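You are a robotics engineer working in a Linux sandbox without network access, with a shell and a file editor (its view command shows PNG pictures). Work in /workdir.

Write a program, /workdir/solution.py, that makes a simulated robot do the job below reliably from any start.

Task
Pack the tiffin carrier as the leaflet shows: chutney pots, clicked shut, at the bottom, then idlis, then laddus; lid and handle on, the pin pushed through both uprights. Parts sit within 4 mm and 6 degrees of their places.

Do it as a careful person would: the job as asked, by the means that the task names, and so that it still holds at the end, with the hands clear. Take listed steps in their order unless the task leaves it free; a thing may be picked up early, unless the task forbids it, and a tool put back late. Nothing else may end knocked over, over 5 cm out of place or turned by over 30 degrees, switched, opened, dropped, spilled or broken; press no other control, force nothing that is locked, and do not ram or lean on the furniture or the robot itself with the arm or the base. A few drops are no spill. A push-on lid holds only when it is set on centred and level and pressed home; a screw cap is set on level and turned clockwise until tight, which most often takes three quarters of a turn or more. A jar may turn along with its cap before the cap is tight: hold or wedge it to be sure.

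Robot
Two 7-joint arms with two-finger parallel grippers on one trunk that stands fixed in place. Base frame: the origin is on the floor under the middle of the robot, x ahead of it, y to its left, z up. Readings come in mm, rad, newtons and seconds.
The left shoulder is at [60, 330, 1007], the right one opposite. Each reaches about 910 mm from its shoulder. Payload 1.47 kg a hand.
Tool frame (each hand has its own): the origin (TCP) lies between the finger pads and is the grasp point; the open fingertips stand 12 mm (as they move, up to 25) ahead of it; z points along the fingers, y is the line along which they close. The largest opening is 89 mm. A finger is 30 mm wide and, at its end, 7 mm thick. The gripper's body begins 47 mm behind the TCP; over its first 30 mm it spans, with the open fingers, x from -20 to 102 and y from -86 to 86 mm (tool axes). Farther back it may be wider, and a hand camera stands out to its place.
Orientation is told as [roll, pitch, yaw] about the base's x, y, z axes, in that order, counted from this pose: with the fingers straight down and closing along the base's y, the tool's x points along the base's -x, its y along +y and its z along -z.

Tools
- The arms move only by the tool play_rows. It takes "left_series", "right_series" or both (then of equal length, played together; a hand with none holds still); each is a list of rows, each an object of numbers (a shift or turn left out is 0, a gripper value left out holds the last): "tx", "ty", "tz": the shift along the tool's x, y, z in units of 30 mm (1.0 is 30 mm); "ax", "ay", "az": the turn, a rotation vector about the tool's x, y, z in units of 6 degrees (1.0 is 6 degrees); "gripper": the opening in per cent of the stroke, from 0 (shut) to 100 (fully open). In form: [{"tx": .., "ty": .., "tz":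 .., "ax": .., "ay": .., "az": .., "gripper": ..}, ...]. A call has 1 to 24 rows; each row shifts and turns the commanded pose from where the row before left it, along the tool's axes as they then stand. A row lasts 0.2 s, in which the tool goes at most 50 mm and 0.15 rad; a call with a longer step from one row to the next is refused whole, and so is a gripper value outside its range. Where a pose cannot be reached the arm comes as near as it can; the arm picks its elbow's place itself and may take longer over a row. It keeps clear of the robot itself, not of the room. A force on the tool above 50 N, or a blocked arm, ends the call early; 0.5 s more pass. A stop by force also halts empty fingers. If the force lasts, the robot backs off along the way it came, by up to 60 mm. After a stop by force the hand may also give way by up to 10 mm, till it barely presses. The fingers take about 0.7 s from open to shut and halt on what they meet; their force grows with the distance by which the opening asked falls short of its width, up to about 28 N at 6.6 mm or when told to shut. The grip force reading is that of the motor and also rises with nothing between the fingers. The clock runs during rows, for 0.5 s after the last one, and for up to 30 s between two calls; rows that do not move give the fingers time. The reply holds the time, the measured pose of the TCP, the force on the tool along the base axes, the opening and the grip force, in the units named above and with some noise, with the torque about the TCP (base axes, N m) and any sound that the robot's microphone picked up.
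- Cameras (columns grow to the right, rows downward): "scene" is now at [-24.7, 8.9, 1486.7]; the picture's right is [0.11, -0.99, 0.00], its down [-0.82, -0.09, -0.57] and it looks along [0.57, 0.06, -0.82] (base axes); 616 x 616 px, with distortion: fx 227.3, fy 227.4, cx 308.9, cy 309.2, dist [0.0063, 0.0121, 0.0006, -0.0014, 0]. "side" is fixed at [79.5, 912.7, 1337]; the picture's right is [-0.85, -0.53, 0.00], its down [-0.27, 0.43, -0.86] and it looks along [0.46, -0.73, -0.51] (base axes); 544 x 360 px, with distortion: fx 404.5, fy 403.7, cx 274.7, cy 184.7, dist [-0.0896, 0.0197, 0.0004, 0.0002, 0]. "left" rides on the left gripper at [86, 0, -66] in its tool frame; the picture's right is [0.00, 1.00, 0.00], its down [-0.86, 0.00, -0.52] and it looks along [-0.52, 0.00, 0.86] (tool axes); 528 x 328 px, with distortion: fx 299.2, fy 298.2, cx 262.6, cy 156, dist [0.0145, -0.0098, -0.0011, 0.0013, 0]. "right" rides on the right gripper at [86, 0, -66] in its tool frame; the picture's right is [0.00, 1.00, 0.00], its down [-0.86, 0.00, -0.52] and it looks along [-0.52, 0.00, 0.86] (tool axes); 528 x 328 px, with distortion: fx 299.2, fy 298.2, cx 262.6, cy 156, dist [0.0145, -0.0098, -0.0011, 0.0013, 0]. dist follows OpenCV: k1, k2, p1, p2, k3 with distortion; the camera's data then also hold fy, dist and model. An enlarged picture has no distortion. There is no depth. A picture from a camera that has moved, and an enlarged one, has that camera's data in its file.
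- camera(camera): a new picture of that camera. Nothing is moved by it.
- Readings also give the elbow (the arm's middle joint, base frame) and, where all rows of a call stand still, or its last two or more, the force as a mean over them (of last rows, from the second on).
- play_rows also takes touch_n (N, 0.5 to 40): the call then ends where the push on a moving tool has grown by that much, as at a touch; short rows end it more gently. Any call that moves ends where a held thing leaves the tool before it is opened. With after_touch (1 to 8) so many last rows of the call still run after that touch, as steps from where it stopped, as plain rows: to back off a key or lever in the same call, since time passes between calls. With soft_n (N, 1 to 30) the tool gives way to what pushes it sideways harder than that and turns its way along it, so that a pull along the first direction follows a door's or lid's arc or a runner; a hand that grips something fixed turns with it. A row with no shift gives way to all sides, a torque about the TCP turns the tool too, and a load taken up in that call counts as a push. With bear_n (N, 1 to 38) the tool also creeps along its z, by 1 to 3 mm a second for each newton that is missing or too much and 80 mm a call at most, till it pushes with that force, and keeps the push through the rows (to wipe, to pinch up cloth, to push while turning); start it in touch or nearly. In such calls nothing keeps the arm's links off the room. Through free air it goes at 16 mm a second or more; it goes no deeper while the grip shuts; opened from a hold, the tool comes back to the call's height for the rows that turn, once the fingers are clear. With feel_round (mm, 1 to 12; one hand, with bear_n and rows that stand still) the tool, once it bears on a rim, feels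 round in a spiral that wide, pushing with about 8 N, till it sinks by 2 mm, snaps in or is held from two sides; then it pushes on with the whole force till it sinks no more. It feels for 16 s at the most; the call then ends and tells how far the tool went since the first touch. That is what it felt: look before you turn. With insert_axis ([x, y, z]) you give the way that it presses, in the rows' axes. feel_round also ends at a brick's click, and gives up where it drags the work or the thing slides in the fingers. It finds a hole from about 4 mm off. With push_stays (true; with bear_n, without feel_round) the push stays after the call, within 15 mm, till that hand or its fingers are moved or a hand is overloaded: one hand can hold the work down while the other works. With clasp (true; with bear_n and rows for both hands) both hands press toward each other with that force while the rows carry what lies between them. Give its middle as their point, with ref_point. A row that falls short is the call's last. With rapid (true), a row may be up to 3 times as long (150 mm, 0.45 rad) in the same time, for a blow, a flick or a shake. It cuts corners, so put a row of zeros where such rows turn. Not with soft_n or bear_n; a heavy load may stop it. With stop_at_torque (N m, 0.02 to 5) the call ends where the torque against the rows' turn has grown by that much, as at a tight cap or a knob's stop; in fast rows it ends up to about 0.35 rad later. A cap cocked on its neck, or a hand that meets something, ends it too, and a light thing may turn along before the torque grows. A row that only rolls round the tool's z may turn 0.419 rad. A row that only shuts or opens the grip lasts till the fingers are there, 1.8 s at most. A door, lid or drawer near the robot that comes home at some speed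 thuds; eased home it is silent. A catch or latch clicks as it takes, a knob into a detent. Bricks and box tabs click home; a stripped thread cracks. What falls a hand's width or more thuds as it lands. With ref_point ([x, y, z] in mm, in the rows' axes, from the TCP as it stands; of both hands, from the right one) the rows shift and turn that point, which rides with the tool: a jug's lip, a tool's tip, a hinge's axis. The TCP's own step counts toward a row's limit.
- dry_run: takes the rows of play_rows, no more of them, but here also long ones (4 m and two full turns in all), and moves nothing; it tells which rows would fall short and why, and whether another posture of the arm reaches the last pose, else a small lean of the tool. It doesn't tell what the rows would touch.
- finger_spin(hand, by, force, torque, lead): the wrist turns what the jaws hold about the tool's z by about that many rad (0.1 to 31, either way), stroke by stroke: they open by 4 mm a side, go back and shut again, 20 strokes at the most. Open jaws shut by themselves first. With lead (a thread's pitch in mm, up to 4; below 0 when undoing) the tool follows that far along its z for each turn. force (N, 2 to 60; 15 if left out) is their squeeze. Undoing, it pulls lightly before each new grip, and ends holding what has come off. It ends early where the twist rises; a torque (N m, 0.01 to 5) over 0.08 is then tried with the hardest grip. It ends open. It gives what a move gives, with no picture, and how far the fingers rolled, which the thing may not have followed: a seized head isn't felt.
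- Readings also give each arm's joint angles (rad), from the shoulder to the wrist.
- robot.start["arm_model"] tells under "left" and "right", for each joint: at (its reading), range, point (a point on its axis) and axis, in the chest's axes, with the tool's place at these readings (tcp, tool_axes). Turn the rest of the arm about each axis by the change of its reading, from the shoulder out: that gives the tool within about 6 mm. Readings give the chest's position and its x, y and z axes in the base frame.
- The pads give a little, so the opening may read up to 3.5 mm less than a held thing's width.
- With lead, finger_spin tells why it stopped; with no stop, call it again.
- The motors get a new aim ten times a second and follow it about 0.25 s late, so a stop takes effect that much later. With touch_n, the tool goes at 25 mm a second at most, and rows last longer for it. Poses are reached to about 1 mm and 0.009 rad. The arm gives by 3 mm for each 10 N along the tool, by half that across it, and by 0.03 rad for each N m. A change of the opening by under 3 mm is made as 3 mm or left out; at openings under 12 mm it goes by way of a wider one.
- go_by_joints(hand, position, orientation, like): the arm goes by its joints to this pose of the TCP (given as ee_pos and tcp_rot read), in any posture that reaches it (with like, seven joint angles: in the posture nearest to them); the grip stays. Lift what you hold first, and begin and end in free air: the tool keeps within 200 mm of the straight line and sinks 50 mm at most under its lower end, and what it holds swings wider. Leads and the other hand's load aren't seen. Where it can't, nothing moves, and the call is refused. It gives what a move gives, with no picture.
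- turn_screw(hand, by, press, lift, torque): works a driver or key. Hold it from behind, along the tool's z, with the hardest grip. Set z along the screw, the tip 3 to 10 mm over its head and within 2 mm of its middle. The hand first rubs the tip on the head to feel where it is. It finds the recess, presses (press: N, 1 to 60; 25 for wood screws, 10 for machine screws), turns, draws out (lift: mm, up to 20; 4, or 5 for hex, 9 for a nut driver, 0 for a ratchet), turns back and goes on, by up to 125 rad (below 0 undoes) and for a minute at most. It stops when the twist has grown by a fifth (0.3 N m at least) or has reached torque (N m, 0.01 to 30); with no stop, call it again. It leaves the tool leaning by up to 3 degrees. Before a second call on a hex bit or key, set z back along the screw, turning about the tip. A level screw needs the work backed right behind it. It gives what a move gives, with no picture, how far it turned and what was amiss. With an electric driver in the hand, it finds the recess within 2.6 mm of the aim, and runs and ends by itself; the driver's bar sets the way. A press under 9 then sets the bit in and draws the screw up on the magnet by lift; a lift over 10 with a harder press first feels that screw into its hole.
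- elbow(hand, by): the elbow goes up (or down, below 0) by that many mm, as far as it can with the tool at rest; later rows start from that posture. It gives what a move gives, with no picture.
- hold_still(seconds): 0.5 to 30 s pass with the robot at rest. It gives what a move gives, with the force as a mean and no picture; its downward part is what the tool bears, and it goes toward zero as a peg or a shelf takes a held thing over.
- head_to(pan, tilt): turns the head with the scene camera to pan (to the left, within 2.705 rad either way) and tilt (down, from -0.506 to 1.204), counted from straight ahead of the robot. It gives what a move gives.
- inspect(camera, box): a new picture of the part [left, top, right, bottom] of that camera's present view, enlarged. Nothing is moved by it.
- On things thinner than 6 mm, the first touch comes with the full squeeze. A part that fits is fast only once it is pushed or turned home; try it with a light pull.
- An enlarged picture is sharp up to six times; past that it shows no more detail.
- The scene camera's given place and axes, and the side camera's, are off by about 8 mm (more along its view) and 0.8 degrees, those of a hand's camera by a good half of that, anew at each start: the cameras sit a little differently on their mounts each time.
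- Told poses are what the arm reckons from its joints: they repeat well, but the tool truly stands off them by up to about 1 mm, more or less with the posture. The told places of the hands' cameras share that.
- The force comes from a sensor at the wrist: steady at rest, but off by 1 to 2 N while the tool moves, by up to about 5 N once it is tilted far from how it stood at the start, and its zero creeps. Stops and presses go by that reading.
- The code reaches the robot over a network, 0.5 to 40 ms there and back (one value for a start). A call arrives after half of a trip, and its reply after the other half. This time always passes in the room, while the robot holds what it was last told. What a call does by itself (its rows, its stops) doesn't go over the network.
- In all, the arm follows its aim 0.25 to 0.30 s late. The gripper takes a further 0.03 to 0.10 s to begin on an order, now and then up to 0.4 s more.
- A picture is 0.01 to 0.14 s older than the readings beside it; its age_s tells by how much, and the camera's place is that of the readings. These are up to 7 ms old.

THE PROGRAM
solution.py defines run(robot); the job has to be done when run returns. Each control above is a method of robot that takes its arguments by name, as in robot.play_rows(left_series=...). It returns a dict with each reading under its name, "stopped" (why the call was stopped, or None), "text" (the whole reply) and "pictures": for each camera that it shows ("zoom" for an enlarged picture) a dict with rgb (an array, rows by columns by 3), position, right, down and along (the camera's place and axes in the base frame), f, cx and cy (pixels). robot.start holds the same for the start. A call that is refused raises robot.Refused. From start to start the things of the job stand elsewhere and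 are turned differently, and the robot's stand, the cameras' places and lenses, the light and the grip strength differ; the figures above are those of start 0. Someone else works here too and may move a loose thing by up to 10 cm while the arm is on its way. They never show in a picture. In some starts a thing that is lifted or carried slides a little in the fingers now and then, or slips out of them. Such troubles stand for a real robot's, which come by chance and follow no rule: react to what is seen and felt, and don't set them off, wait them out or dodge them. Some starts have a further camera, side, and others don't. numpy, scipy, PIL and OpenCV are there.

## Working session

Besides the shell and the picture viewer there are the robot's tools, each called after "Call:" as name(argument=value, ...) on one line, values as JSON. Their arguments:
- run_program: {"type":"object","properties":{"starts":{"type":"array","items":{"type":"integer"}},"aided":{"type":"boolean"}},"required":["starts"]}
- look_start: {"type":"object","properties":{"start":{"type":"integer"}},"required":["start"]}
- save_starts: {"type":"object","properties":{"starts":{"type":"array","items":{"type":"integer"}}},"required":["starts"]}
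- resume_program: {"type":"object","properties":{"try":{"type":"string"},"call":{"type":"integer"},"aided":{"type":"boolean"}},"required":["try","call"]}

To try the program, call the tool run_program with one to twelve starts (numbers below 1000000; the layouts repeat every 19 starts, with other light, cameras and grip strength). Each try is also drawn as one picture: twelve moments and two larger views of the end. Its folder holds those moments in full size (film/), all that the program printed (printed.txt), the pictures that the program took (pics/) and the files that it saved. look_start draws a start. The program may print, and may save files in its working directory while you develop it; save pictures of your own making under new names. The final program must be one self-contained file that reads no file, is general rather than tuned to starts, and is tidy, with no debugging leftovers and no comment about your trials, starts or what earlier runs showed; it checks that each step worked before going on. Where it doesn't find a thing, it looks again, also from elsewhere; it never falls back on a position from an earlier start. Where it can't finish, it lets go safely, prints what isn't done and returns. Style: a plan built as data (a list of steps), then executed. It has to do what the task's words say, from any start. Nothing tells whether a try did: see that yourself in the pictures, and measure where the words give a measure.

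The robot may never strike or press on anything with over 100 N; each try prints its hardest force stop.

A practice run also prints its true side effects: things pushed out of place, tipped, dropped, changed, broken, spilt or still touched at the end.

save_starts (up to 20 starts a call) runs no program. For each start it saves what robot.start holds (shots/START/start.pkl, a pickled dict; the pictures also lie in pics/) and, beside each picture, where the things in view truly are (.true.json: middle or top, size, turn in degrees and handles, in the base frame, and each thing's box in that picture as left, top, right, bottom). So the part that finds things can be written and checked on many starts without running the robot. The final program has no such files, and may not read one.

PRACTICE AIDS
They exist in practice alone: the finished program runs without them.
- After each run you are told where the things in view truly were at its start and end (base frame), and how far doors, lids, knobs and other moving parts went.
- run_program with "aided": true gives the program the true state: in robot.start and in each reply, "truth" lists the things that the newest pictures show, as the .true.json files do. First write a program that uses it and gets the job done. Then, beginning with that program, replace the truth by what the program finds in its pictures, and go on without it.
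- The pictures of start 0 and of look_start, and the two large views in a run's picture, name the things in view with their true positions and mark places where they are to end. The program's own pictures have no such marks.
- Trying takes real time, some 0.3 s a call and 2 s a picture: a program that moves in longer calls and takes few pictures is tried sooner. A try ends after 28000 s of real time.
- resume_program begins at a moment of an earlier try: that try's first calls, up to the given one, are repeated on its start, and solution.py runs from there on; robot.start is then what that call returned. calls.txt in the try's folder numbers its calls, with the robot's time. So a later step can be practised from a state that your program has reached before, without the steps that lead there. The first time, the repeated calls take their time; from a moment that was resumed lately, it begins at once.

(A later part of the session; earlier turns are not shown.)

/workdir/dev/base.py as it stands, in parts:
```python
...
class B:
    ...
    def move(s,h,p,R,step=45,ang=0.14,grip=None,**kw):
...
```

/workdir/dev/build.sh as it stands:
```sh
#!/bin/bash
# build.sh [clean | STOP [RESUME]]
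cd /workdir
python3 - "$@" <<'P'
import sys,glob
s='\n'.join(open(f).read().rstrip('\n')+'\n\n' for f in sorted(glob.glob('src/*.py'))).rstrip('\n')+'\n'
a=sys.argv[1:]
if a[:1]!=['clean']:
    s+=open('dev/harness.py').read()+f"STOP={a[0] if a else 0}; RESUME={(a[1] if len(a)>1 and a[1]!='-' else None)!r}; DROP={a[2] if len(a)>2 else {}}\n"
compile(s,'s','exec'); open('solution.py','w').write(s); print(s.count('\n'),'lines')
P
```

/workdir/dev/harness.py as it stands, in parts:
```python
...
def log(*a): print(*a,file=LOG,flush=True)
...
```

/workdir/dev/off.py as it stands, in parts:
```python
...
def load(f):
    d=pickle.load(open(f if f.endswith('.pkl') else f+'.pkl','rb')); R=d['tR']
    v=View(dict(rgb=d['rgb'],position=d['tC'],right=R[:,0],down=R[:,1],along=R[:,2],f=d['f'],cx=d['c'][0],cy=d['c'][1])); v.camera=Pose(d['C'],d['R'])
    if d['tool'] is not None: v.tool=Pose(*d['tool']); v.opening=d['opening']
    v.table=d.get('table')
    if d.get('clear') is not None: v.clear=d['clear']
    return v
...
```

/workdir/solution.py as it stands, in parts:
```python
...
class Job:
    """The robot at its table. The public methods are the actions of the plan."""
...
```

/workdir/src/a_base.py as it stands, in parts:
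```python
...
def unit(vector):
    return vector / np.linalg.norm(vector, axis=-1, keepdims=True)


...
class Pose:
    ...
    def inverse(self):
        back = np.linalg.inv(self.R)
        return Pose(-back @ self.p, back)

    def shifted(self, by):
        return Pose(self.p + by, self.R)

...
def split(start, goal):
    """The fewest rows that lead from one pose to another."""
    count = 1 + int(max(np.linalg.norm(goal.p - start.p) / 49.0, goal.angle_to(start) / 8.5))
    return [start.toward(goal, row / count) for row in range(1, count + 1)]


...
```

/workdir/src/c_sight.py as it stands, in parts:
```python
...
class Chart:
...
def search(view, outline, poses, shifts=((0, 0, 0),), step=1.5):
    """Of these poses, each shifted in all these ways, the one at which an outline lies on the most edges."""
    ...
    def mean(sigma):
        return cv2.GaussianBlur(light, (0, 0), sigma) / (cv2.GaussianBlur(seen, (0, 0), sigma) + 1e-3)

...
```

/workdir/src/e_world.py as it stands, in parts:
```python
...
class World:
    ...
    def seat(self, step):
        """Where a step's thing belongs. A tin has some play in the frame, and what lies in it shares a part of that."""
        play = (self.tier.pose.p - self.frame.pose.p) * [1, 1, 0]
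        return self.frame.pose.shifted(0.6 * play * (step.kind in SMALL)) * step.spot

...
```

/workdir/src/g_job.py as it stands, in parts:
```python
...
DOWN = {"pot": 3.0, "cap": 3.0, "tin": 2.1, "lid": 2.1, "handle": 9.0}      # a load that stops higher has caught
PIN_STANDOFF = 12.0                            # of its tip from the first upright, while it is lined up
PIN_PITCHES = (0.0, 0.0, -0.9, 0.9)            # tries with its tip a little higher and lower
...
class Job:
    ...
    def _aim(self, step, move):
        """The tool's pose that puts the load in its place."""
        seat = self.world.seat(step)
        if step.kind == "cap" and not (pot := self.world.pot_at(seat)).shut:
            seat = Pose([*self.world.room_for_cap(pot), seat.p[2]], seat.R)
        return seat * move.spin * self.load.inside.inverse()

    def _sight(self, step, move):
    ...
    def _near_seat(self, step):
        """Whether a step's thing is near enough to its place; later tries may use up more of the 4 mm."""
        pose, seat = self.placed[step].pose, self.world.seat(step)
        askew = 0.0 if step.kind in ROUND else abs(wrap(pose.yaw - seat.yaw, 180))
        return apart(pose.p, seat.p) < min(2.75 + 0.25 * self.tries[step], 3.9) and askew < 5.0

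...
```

```bash
cd /workdir; grep -c leant runs/069*/log.txt | tr '\n' ' '; echo; grep -iE "=====|check" runs/069_start142/log.txt | sed -n 3,36p | cut -c1-110; cat > /tmp/t2.py <<'P'
import re,glob,sys,numpy as np
np.set_printoptions(precision=2,suppress=True,linewidth=200)
num=lambda s:np.array([float(x) for x in s.split()])
AZ={1:120,2:0,3:240}; S={}
for f in sorted(sum((glob.glob(f'runs/{a}/log.txt') for a in sys.argv[1:]),[])):
    for l in open(f):
        if l.startswith('====='): st=int(l.split()[1])
        m=re.search(r'(?i)check (?:pack pot|click on cap) (\d) seen \[(.*?)\] TRUE \[(.*?)\]',l)
        if m: S[f,st,int(m[1])]=(num(m[2])[:2],num(m[3])[:2])
for k in (1,2,3):
    a=np.radians(AZ[k]); R=np.array([[np.cos(a),-np.sin(a)],[np.sin(a),np.cos(a)]])
    for st in range(3,9):
        v=[x for (f,s,n),x in S.items() if s==st and n==k]
        if len(v)>5: se,t=np.array([R@x[0] for x in v]),np.array([R@x[1] for x in v]); print('pot',k,'after step',st,len(v),'true mean',t.mean(0),'sd',t.std(0),'seen mean',se.mean(0),'sd',se.std(0))
P
python3 /tmp/t2.py '069*' '067*' '062*'; grep -n "^CAP_\|^POT_\|^TIN_\|^INWARD\|^MARGINS" src/*.py
```

```text
runs/069_start142/log.txt:0 runs/069_start143/log.txt:0 runs/069_start144/log.txt:0 runs/069_start145/log.txt:0 runs/069_start146/log.txt:0 runs/069_start147/log.txt:0 runs/069_start148/log.txt:0 runs/069_start149/log.txt:0 runs/069_start150/log.txt:0 runs/069_start151/log.txt:0 runs/069_start152/log.txt:0 runs/069_start153/log.txt:0 
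===== 2 put tin 1 in the frame try 0 call 68 t 110.5 cpu 21
  CHECK put tin 1 in the frame seen [ 1.5 -0.2  0. ] TRUE [1. 0. 0.] yaw 0.0 tilt 0 
===== 3 pack pot 1 try 0 call 92 t 150.5 cpu 22
  CHECK pack pot 1 seen [-1.3 -0.9  0. ] TRUE [-1.4 -0.8  0. ] yaw -74.0 tilt 0 
===== 4 pack pot 2 try 0 call 118 t 187.5 cpu 25
  check pack pot 1 seen [-1.4 -0.8  0. ] TRUE [-1.4 -0.8  0. ] yaw -74.0 tilt 0 
  CHECK pack pot 2 seen [ 0.9 -0.9  0. ] TRUE [ 0.4 -0.5  0. ] yaw 81.0 tilt 0 
===== 5 pack pot 3 try 0 call 144 t 227.8 cpu 28
  check pack pot 1 seen [-0.9 -1.1  0. ] TRUE [-1.4 -0.8  0. ] yaw -74.0 tilt 0 
  check pack pot 2 seen [ 1.3 -0.1  0. ] TRUE [ 0.4 -0.5  0. ] yaw 81.0 tilt 0 
  CHECK pack pot 3 seen [-0.4  1.9  0. ] TRUE [0.8 1.9 0. ] yaw -29.0 tilt 0 
===== 6 click on cap 1 try 0 call 170 t 266.3 cpu 31
  check pack pot 2 seen [ 1. -1.  0.] TRUE [ 0.4 -0.5  0. ] yaw 81.0 tilt 0 
  check pack pot 3 seen [-0.1  2.3  0. ] TRUE [0.8 1.9 0. ] yaw -29.0 tilt 0 
  CHECK click on cap 1 seen [-2.  -1.4  0. ] TRUE [ -1.4  -0.8 -25. ] yaw -74.0 tilt 0 
===== 7 click on cap 2 try 0 call 204 t 311.6 cpu 33
  check pack pot 3 seen [-0.3  2.4  0. ] TRUE [0.2 2.8 0. ] yaw -29.0 tilt 0 
  check click on cap 1 seen [-1.5 -0.6  0. ] TRUE [ -1.4  -0.8 -25. ] yaw -74.0 tilt 0 
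  CHECK click on cap 2 seen [ 1.7 -0.7  0. ] TRUE [  2.4  -0.4 -25. ] yaw 81.0 tilt 0 
===== 8 click on cap 3 try 0 call 239 t 362.4 cpu 36
  check click on cap 1 seen [-1.5 -0.8  0. ] TRUE [ -1.4  -0.8 -25. ] yaw -74.0 tilt 0 
  check click on cap 2 seen [ 1.8 -0.9  0. ] TRUE [  2.4  -0.4 -25. ] yaw 81.0 tilt 0 
  CHECK click on cap 3 seen [-1.4  3.3  0. ] TRUE [ -1.1   3.1 -25. ] yaw -30.0 tilt 0 FAR
===== 8 click on cap 3 try 1 call 273 t 408.9 cpu 39
  check click on cap 1 seen [-1.4 -0.5  0. ] TRUE [ -1.4  -0.8 -25. ] yaw -74.0 tilt 0 
  check click on cap 2 seen [ 1.6 -0.7  0. ] TRUE [  2.4  -0.4 -25. ] yaw 81.0 tilt 0 
  CHECK click on cap 3 seen [-1.  3.  0.] TRUE [ -1.1   3.1 -25. ] yaw -30.0 tilt 0 
===== 9 stand the carrier within reach of the tray try 0 call 280 t 428.7 cpu 51
===== 10 put tin 2 in the frame try 0 call 294 t 449.9 cpu 52
  CHECK put tin 2 in the frame seen [1.6 0.2 0. ] TRUE [2. 1. 0.] yaw -0.0 tilt 0 
===== 11 pack idli 1 try 0 call 318 t 489.5 cpu 53
  CHECK pack idli 1 seen [-0.8 -0.1  0. ] TRUE [-1.5  0.1  0. ] yaw -78.0 tilt 0 
===== 12 pack idli 2 try 0 call 349 t 537.1 cpu 56
  check pack idli 1 seen [-0.2  0.2  0. ] TRUE [-1.5  0.1  0. ] yaw -78.0 tilt 0 
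pot 1 after step 3 35 true mean [0.49 0.09] sd [0.75 0.83] seen mean [0.5  0.17] sd [0.58 0.71]
pot 1 after step 4 35 true mean [0.45 0.06] sd [0.7  0.85] seen mean [0.69 0.19] sd [0.6  0.79]
pot 1 after step 5 35 true mean [0.48 0.03] sd [0.73 0.79] seen mean [0.82 0.39] sd [0.55 0.87]
pot 1 after step 6 35 true mean [0.9  0.24] sd [0.86 1.15] seen mean [ 1.04 -0.17] sd [0.74 0.76]
pot 1 after step 7 35 true mean [1.13 0.08] sd [1.11 1.35] seen mean [ 0.89 -0.08] sd [0.78 0.83]
pot 1 after step 8 35 true mean [ 0.91 -0.12] sd [0.95 1.26] seen mean [ 0.95 -0.09] sd [0.82 0.8 ]
pot 2 after step 4 35 true mean [ 0.68 -0.23] sd [0.62 0.71] seen mean [ 0.54 -0.37] sd [0.52 0.6 ]
pot 2 after step 5 35 true mean [ 0.71 -0.23] sd [0.63 0.71] seen mean [0.75 0.17] sd [0.57 0.64]
pot 2 after step 6 35 true mean [0.54 0.09] sd [0.73 0.9 ] seen mean [ 0.58 -0.26] sd [0.51 0.62]
pot 2 after step 7 35 true mean [ 1.2 -0.1] sd [0.71 1.48] seen mean [ 0.82 -0.21] sd [0.5  0.96]
pot 2 after step 8 35 true mean [ 1.06 -0.4 ] sd [0.68 1.42] seen mean [ 0.89 -0.35] sd [0.54 0.95]
pot 3 after step 5 35 true mean [ 0.51 -0.44] sd [0.63 0.8 ] seen mean [ 0.77 -0.1 ] sd [0.58 0.61]
pot 3 after step 6 35 true mean [ 0.44 -0.07] sd [0.64 0.98] seen mean [ 0.77 -0.25] sd [0.49 0.68]
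pot 3 after step 7 35 true mean [ 0.84 -0.16] sd [0.88 1.03] seen mean [ 0.82 -0.16] sd [0.58 0.61]
pot 3 after step 8 35 true mean [ 0.93 -0.2 ] sd [1.05 1.13] seen mean [1.1  0.27] sd [0.85 0.79]
src/b_shapes.py:3:TIN_OUTER, TIN_INNER, TIN_HEIGHT, TIN_FLOOR, TIN_PITCH = 58.5, 55.7, 48.0, 4.0, 44.0
src/b_shapes.py:6:POT_RADIUS, POT_FOOT, POT_HEIGHT, CAP_RADIUS, CAP_HEIGHT = 22.0, 19.8, 30.0, 24.85, 9.0
src/e_world.py:9:MARGINS = {"frame": 2.0, "tin": 0.1, "leaflet": 8.0, "wall": 8.0}            # that the hand keeps from these things
src/e_world.py:10:INWARD = {"pot": 2.0, "cap": 3.0, "idli": 3.0}                   # off the tin's wall, while passing its rim
```

```bash
cd /workdir; cat > /tmp/t3.py <<'P'
import re,glob,sys,numpy as np
num=lambda s:np.array([float(x) for x in s.split()])
for f in sorted(sum((glob.glob(f'runs/{a}/log.txt') for a in sys.argv[1:]),[])):
    seq={}; far=set()
    for l in open(f):
        if l.startswith('====='): cur=' '.join(l.split(' try ')[0].split()[2:])
        if l.startswith('  plan') and cur in seq: seq[cur].append('PLAN')
        m=re.search(r'(?i)check (.*?) seen \[(.*?)\](?: TRUE \[(.*?)\])?',l)
        if m:
            seq.setdefault(m[1],[]).append('%.1f(%s)'%(np.linalg.norm(num(m[2])[:2]),'%.1f'%np.linalg.norm(num(m[3])[:2]) if m[3] else '?')+'!'*('FAR' in l))
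            if 'FAR' in l: far.add(m[1])
    for k in far: print(f[5:-8],k,' '.join(seq[k]))
P
python3 /tmp/t3.py '069*' '067*' '062*' '054*' '053*' '052*' '050*' | cut -c1-170
```

```text
053_start94 pack pot 3 58.8(52.4)! PLAN 57.3(52.4)! PLAN
054_start124 click on cap 3 4.2(0.4)! PLAN 4.6(0.4)! PLAN
067_start139 click on cap 3 3.4(3.8)! 3.2(3.8)
069_start142 click on cap 3 3.6(3.3)! 3.2(3.3)
069_start149 push the pin through 3.3(70.2)! PLAN 1.6(74.2)
069_start151 push the pin through 3.1(72.2)! PLAN 0.9(75.1)
```

```bash
cd /workdir; python3 - <<'P'
import re,glob,numpy as np,collections
num=lambda s:np.array([float(x) for x in s.split()])
D=collections.defaultdict(list)
for f in sum((glob.glob(f'runs/{a}/log.txt') for a in ('069*','067*','062*')),[]):
    for l in open(f):
        m=re.search(r'(?i)check .*?(tin|pot|cap|idli|laddu|lid|handle|pin)\b.*? seen \[(.*?)\]',l)
        if m: D[m[1]].append(np.linalg.norm(num(m[2])[:2]))
for k,v in D.items(): v=np.sort(v)[::-1]; print(k,len(v),np.round(v[:9],1))
P
python3 - <<'P'
import os; os.chdir('/workdir')
p='src/g_job.py'; s=open(p).read()
def rep(a,b):
    global s
    assert s.count(a)==1,a; s=s.replace(a,b)
rep('''PIN_STANDOFF = 12.0 ''','''SPREAD = {"pot": 0.6, "tin": 0.6}              # by which the arm gives outward as it sets these down
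PIN_STANDOFF = 12.0 ''')
rep('''        return seat * move.spin * self.load.inside.inverse()
''','''        inward = SPREAD.get(step.kind, 0.0) * unit((move.arm.shoulder - seat.p) * [1, 1, 0])
        return seat.shifted(inward) * move.spin * self.load.inside.inverse()
''')
rep("min(2.75 + 0.25 * self.tries[step], 3.9)","min(2.6 + 0.2 * self.tries[step], 3.9)")
open(p,'w').write(s)
P
sed -n 80,120p dev/harness.py | cut -c1-220; dev/build.sh 9 /workdir/runs/069_start142/state08.pkl
```

```text
tin 105 [1.8 1.8 1.7 1.7 1.7 1.6 1.5 1.5 1.5]
pot 323 [2.7 2.5 2.4 2.3 2.3 2.2 2.2 2.1 2.1]
cap 226 [3.6 3.4 3.2 3.2 2.9 2.8 2.8 2.8 2.7]
idli 210 [2.1 2.  1.9 1.7 1.6 1.6 1.6 1.5 1.5]
laddu 210 [1.6 1.5 1.5 1.4 1.4 1.4 1.3 1.3 1.3]
lid 35 [2.1 1.5 1.3 1.2 1.1 1.1 0.9 0.9 0.8]
handle 35 [1.3 1.  1.  1.  0.9 0.9 0.8 0.8 0.8]
pin 37 [3.3 3.1 2.3 2.1 1.8 1.7 1.6 1.6 1.6]
    STATE['job']=job; STATE['step']=step; r=job.eyes.robot; k=ALL.index(step); log('=====',k,step.name,'try',job.tries[step],'call',r.n,'t',r.t,'cpu',round(time.process_time()))
    if job.world and not job.tries[step]: pickle.dump(dict(things=snap(job),shut=[t.shut for t in job.world.things],placed={ALL.index(a):job.world.things.index(b) for a,b in job.placed.items()},top=job.world.top,mounting
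    try: return _co(job,step,after_trouble)
    finally: flush()
_hv=Job._hover
def hv(s,arm,*a,**k):
    d=s.load and DROP.pop(s.load.thing.kind,None)
    if d is not None and d!='over': arm.go(arm.within_reach(arm.aim.raised(d))); log('DROP'); arm.grip(arm.width+25,wait=3); arm.grip(0,wait=3); raise Trouble('dropped on purpose')
    _hv(s,arm,*a,**k)
    if d=='over': log('DROP'); arm.grip(arm.width+25,wait=3); arm.grip(0,wait=3); raise Trouble('dropped on purpose')
Job._hover=lambda s,arm,*a,**k: hv(s,arm,*a,**k) if s.load and s.load.thing.kind in DROP else _hv(s,arm,*a,**k)
ALL=list(PLAN); FAULTS=(Trouble,)
_ti=Trouble.__init__
def ti(s,*a): _ti(s,*a); log('!!! TROUBLE',*a)
Trouble.__init__=ti
_run=run
def run(robot):
    robot=Spy(robot)
    if not RESUME:
        if STOP: del PLAN[STOP:]
        return _run(robot)
    job=Job(robot); d=pickle.load(open(RESUME,'rb')); k=int(RESUME[-6:-4])
    job.world=World(d['top']); job.world.things=[Thing(a,Pose(p,R),b) for a,p,R,b in d['things']]
    job.eyes.mounting={c:Pose(*m) for c,m in d['mounting'].items()}; job.eyes.tint=d['tint']; job.eyes.head=Pose(*d['head']); job.eyes.lenses=d['lenses']
    for t,b in zip(job.world.things,d.get('shut') or [t.kind=='pot' and k>8 for t in job.world.things]): t.shut=b
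    for t in job.world.things: t.checked=t.packed
    job.arms[1].ledge=np.array([d['top'][:,1].min(),TABLE_HEIGHT+WALL_HEIGHT])
    job.placed={ALL[a]:job.world.things[b] for a,b in d.get('placed',{}).items()}; job.done=set(ALL[:k])
    if 'lost' in DROP: job.lost_at=np.array(DROP['lost'],float); job.tries[ALL[k]]=1; STATE['job']=job; job.recover()
    print([s.name for s in carry_out(job,PLAN[:STOP or None])])
2592 lines
```

```bash
cd /workdir; cat > /tmp/force.py <<'P'
_ns=Job._near_seat; CNT=collections.Counter()
def ns(s,step):
    r=_ns(s,step)
    if step is STATE['step'] and step.kind=='cap':
        CNT[step]+=1
        if CNT[step]<=2: return False
    return r
Job._near_seat=ns
P
cat /tmp/force.py >> solution.py; grep "===== [68] " runs/067_start139/log.txt runs/069_start142/log.txt runs/069_start147/log.txt
```

```text
runs/067_start139/log.txt:===== 6 click on cap 1 try 0 call 184 t 317.9 cpu 61
runs/067_start139/log.txt:===== 8 click on cap 3 try 0 call 267 t 444.7 cpu 69
runs/067_start139/log.txt:===== 8 click on cap 3 try 1 call 305 t 500.4 cpu 74
runs/069_start142/log.txt:===== 6 click on cap 1 try 0 call 170 t 266.3 cpu 31
runs/069_start142/log.txt:===== 8 click on cap 3 try 0 call 239 t 362.4 cpu 36
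runs/069_start142/log.txt:===== 8 click on cap 3 try 1 call 273 t 408.9 cpu 39
runs/069_start147/log.txt:===== 6 click on cap 1 try 0 call 224 t 391.1 cpu 70
runs/069_start147/log.txt:===== 8 click on cap 3 try 0 call 316 t 532.5 cpu 75
```

Call:
resume_program(try="069_start142", call=239, aided=true)

```text
start 142: the program ran to its end; ended at 462 s after 66 calls; force stops 0; side effects: none; picture: runs/070_start142/film.png
truly, at the start (base frame, mm): tiffin carrier frame middle [702.0, 71.0, 830.0], turned 145.0 degrees; tiffin tin middle [776.0, 262.0, 764.0], turned 26.0 degrees; tiffin tin middle [677.0, 455.0, 764.0], turned -18.0 degrees; tiffin tin middle [490.0, 483.0, 764.0], turned -35.0 degrees; green chutney pot middle [628.0, 235.0, 755.0], turned -39.0 degrees; small idli middle [750.0, -92.0, 755.0], turned -99.0 degrees; boondi laddu middle [677.0, -85.0, 761.0], turned -99.0 degrees; green chutney pot middle [555.0, 158.0, 755.0], turned -94.0 degrees; small idli middle [738.0, -168.0, 755.0], turned -99.0 degrees; boondi laddu middle [666.0, -156.0, 761.0], turned -99.0 degrees; green chutney pot middle [525.0, 54.0, 755.0], turned -114.0 degrees; small idli middle [726.0, -244.0, 755.0], turned -99.0 degrees; boondi laddu middle [655.0, -227.0, 761.0], turned -99.0 degrees; tiffin lid middle [521.0, -54.0, 749.0], turned -87.0 degrees; tiffin handle middle [555.0, -278.0, 769.0], turned 103.0 degrees; tiffin locking pin middle [474.0, -225.0, 756.0], turned 177.0 degrees
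truly, at the end (base frame, mm): tiffin carrier frame middle [619.0, 35.0, 830.0], turned 89.0 degrees; tiffin tin middle [620.0, 34.0, 768.0], turned 89.0 degrees; tiffin tin middle [677.0, 455.0, 764.0], turned -18.0 degrees; tiffin tin middle [490.0, 483.0, 764.0], turned -35.0 degrees; green chutney pot middle [604.0, 9.0, 763.0], turned 59.0 degrees; small idli middle [750.0, -92.0, 755.0], turned -99.0 degrees; boondi laddu middle [677.0, -85.0, 761.0], turned -99.0 degrees; green chutney pot middle [651.0, 34.0, 763.0], turned 170.0 degrees; small idli middle [738.0, -168.0, 755.0], turned -99.0 degrees; boondi laddu middle [666.0, -156.0, 761.0], turned -99.0 degrees; green chutney pot middle [606.0, 60.0, 763.0], turned -165.0 degrees; small idli middle [726.0, -244.0, 755.0], turned -99.0 degrees; boondi laddu middle [655.0, -227.0, 761.0], turned -99.0 degrees; tiffin lid middle [521.0, -54.0, 749.0], turned -87.0 degrees; tiffin handle middle [555.0, -278.0, 769.0], turned 103.0 degrees; tiffin locking pin middle [474.0, -225.0, 756.0], turned 177.0 degrees
click on cap 3: the cap is not seen to sit in its place
[]
```

```bash
cd /workdir; grep -iE "=====|check|short|plan|TROUBLE" runs/070_start142/log.txt | cut -c1-150; dev/build.sh 9 /workdir/runs/069_start147/state06.pkl; cat /tmp/force.py >> solution.py
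```

```text
===== 8 click on cap 3 try 0 call 0 t 0 cpu 1
  plan cap [485.5 272.7 740. ] ('left', array([170.6, -12. ,   0. ]), array([-120.7,  -12. ,    0. ]), np.float64(14.0)) 1.6 s
    short 0.3
    short 0.9
  check click on cap 1 seen [-1.4 -0.8  0. ] TRUE [ -1.4  -0.8 -25. ] yaw -74.0 tilt 0 
  check click on cap 2 seen [ 1.8 -0.8  0. ] TRUE [  2.4  -0.4 -25. ] yaw 81.0 tilt 0 
  CHECK click on cap 3 seen [-1.7  3.3  0. ] TRUE [ -1.6   4.  -25. ] yaw -30.0 tilt 0 FAR
!!! TROUBLE the cap is not seen to sit in its place
===== 8 click on cap 3 try 1 call 34 t 408.6 cpu 4
  check click on cap 1 seen [-1.4 -0.6  0. ] TRUE [ -1.4  -0.8 -25. ] yaw -74.0 tilt 0 
  check click on cap 2 seen [ 1.7 -0.7  0. ] TRUE [  2.4  -0.4 -25. ] yaw 81.0 tilt 0 
  CHECK click on cap 3 seen [-1.1  3.2  0. ] TRUE [ -1.6   4.  -25. ] yaw -30.0 tilt 0 FAR
  plan cap [607.8   7.8 773. ] ('left', array([59.3, 12. , -0. ]), array([59.3, 12. ,  0. ]), np.float64(31.5)) 2.0 s
    short 0.8
    short 0.2
  check click on cap 1 seen [-1.8 -1.   0. ] TRUE [ -1.4  -0.8 -25. ] yaw -74.0 tilt 0 
  check click on cap 2 seen [ 2.  -0.6  0. ] TRUE [  2.4  -0.4 -25. ] yaw 81.0 tilt 0 
  CHECK click on cap 3 seen [0.1 0.5 0. ] TRUE [  0.4   0.5 -25. ] yaw -30.0 tilt 0 
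2592 lines
```

Call:
resume_program(try="069_start147", call=224, aided=true)

```text
start 147: the program ran to its end; ended at 735 s after 218 calls; force stops 0; side effects: none; picture: runs/071_start147/film.png
truly, at the start (base frame, mm): tiffin carrier frame middle [576.0, 129.0, 830.0], turned -75.0 degrees; tiffin tin middle [577.0, 343.0, 764.0], turned -99.0 degrees; tiffin tin middle [555.0, 596.0, 764.0], turned 164.0 degrees; tiffin tin middle [371.0, 510.0, 764.0], turned 28.0 degrees; green chutney pot middle [460.0, 331.0, 755.0], turned -88.0 degrees; small idli middle [609.0, -51.0, 755.0], turned -103.0 degrees; boondi laddu middle [537.0, -40.0, 761.0], turned -103.0 degrees; green chutney pot middle [422.0, 248.0, 755.0], turned -173.0 degrees; small idli middle [592.0, -126.0, 755.0], turned -103.0 degrees; boondi laddu middle [521.0, -110.0, 761.0], turned -103.0 degrees; green chutney pot middle [434.0, 144.0, 755.0], turned 99.0 degrees; small idli middle [575.0, -201.0, 755.0], turned -103.0 degrees; boondi laddu middle [505.0, -180.0, 761.0], turned -103.0 degrees; tiffin lid middle [372.0, -3.0, 749.0], turned -92.0 degrees; tiffin handle middle [533.0, -312.0, 769.0], turned 154.0 degrees; tiffin locking pin middle [341.0, -201.0, 756.0], turned -164.0 degrees
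truly, at the end (base frame, mm): tiffin carrier frame middle [532.0, 95.0, 830.0], turned -90.0 degrees; tiffin tin middle [533.0, 95.0, 768.0], turned -90.0 degrees; tiffin tin middle [555.0, 596.0, 764.0], turned 164.0 degrees; tiffin tin middle [371.0, 510.0, 764.0], turned 28.0 degrees; green chutney pot middle [563.0, 95.0, 763.0], turned 133.0 degrees; small idli middle [609.0, -51.0, 755.0], turned -103.0 degrees; boondi laddu middle [537.0, -40.0, 761.0], turned -103.0 degrees; green chutney pot middle [518.0, 121.0, 763.0], turned -177.0 degrees; small idli middle [592.0, -126.0, 755.0], turned -103.0 degrees; boondi laddu middle [521.0, -110.0, 761.0], turned -103.0 degrees; green chutney pot middle [518.0, 69.0, 763.0], turned 52.0 degrees; small idli middle [575.0, -201.0, 755.0], turned -103.0 degrees; boondi laddu middle [505.0, -180.0, 761.0], turned -103.0 degrees; tiffin lid middle [373.0, -6.0, 749.0], turned -93.0 degrees; tiffin handle middle [533.0, -312.0, 769.0], turned 154.0 degrees; tiffin locking pin middle [341.0, -201.0, 756.0], turned -164.0 degrees
click on cap 1: the cap is not seen to sit in its place
click on cap 2: the cap is not seen to sit in its place
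click on cap 3: the cap is not seen to sit in its place
[]
```

```bash
cd /workdir; grep -iE "=====|check|short|plan|TROUBLE|leant" runs/071_start147/log.txt | cut -c1-125
```

```text
===== 6 click on cap 1 try 0 call 0 t 0 cpu 1
  plan cap [307.1 107.4 739.9] ('right', array([-117.5,   -8. ,    0. ]), array([120.1,  -8. ,   0. ]), np.float64(8.5)) 1.7 
    short -0.5
    short 0.7
  check pack pot 2 seen [ 0.8 -0.2  0. ] TRUE [0.4 0.  0. ] yaw 45.0 tilt 0 
  check pack pot 3 seen [0.6 0.6 0. ] TRUE [0.4 0.  0. ] yaw -38.0 tilt 0 
  CHECK click on cap 1 seen [-0.7 -1.3  0. ] TRUE [ -0.1  -0.9 -25. ] yaw -87.0 tilt 0 
!!! TROUBLE the cap is not seen to sit in its place
===== 6 click on cap 1 try 1 call 37 t 447.0 cpu 4
  check pack pot 2 seen [ 0.7 -0.5  0. ] TRUE [0.4 0.  0. ] yaw 45.0 tilt 0 
  check pack pot 3 seen [0.6 0.5 0. ] TRUE [0.4 0.  0. ] yaw -38.0 tilt 0 
  CHECK click on cap 1 seen [-0.6 -1.2 -0. ] TRUE [ -0.1  -0.9 -25. ] yaw -87.0 tilt 0 
  plan cap [518.5 120.4 772.9] ('right', array([-59.7,  12. ,   0. ]), array([-59.8,  12. ,   0. ]), np.float64(14.6)) 2.0 s
    short -0.1
    short -0.0
  check pack pot 2 seen [0.7 1.1 0. ] TRUE [0.4 0.  0. ] yaw 45.0 tilt 0 
  check pack pot 3 seen [ 0.4 -0.5  0. ] TRUE [0.4 0.  0. ] yaw -38.0 tilt 0 
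  CHECK click on cap 1 seen [ 0.4 -0.   0. ] TRUE [  0.4  -0.  -25. ] yaw -87.0 tilt 0 
===== 7 click on cap 2 try 0 call 71 t 504.1 cpu 15
  plan cap [315.9 184.5 739.9] ('left', array([-72.5,   0. ,   0. ]), array([179.4,   0. ,   0. ]), np.float64(9.0)) 1.7 s
    short 0.3
    short 0.9
    short 0.6
  check pack pot 3 seen [0.6 0.4 0. ] TRUE [-0.1  0.9  0. ] yaw -38.0 tilt 0 
  check click on cap 1 seen [ 0.4 -0.3  0. ] TRUE [ -0.1  -0.9 -25. ] yaw -87.0 tilt 0 
  CHECK click on cap 2 seen [-0.   0.7  0. ] TRUE [  1.4   1.  -25. ] yaw 43.0 tilt 0 
!!! TROUBLE the cap is not seen to sit in its place
===== 7 click on cap 2 try 1 call 118 t 574.0 cpu 18
  check pack pot 3 seen [0.7 0.4 0. ] TRUE [-0.1  0.9  0. ] yaw -38.0 tilt 0 
  check click on cap 1 seen [ 0.5 -0.3  0. ] TRUE [ -0.1  -0.9 -25. ] yaw -87.0 tilt 0 
  CHECK click on cap 2 seen [-0.   0.6  0. ] TRUE [  1.4   1.  -25. ] yaw 43.0 tilt 0 
  plan cap [561.6  95.4 772.9] ('right', array([0.4, 0. , 0. ]), array([0.1, 0. , 0. ]), np.float64(17.3)) 2.8 s
    short 0.3
    short -0.1
  check pack pot 3 seen [ 0.5 -0.3  0. ] TRUE [-0.1  0.9  0. ] yaw -38.0 tilt 0 
  check click on cap 1 seen [0.7 0.4 0. ] TRUE [ -0.1  -0.9 -25. ] yaw -87.0 tilt 0 
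  CHECK click on cap 2 seen [-0.1  0.4  0. ] TRUE [  1.4   0.  -25. ] yaw 43.0 tilt 0 
===== 8 click on cap 3 try 0 call 151 t 631.2 cpu 31
  plan cap [340.  336.1 739.9] ('left', array([-177.5,   -8. ,    0. ]), array([-120.7,   -8. ,    0. ]), np.float64(13.2)) 1
    short -0.4
    short 0.6
  check click on cap 1 seen [ 0.7 -0.2  0. ] TRUE [ -0.1  -0.9 -25. ] yaw -87.0 tilt 0 
  check click on cap 2 seen [-0.  -0.1  0. ] TRUE [  1.4   0.  -25. ] yaw 43.0 tilt 0 
  CHECK click on cap 3 seen [-0.7  0.   0. ] TRUE [ -0.9   0.4 -25. ] yaw -38.0 tilt 0 
!!! TROUBLE the cap is not seen to sit in its place
===== 8 click on cap 3 try 1 call 186 t 680.4 cpu 34
  check click on cap 1 seen [ 0.5 -0.2  0. ] TRUE [ -0.1  -0.9 -25. ] yaw -87.0 tilt 0 
  check click on cap 2 seen [0.1 0.1 0. ] TRUE [  1.4   0.  -25. ] yaw 43.0 tilt 0 
  CHECK click on cap 3 seen [-0.5 -0.1  0. ] TRUE [ -0.9   0.4 -25. ] yaw -38.0 tilt 0 
  plan cap [517.2  69.7 772.9] ('left', array([60.1, 12. , -0. ]), array([60.1, 12. , -0. ]), np.float64(24.6)) 2.8 s
    short 0.3
    short -0.2
  check click on cap 1 seen [0.7 0.  0. ] TRUE [ -0.1  -0.9 -25. ] yaw -87.0 tilt 0 
  check click on cap 2 seen [-0.2 -0.   0. ] TRUE [  1.4   0.  -25. ] yaw 43.0 tilt 0 
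  CHECK click on cap 3 seen [0.5 0.6 0. ] TRUE [ -0.1   0.9 -25. ] yaw -38.0 tilt 0 
```

```bash
cd /workdir; sed -i 's/min(2.6 + 0.2 \* self.tries\[step\], 3.9)/min(2.4 + 0.2 * self.tries[step], 3.9)/' src/g_job.py; dev/build.sh clean; diff dev/final_068.py solution.py
```

```text
2482 lines
1770a1771
> SPREAD = {"pot": 0.6, "tin": 0.6}              # by which the arm gives outward as it sets these down
2151c2152,2153
<         return seat * move.spin * self.load.inside.inverse()
---
>         inward = SPREAD.get(step.kind, 0.0) * unit((move.arm.shoulder - seat.p) * [1, 1, 0])
>         return seat.shifted(inward) * move.spin * self.load.inside.inverse()
2238c2240
<         return apart(pose.p, seat.p) < min(2.75 + 0.25 * self.tries[step], 3.9) and askew < 5.0
---
>         return apart(pose.p, seat.p) < min(2.4 + 0.2 * self.tries[step], 3.9) and askew < 5.0
```

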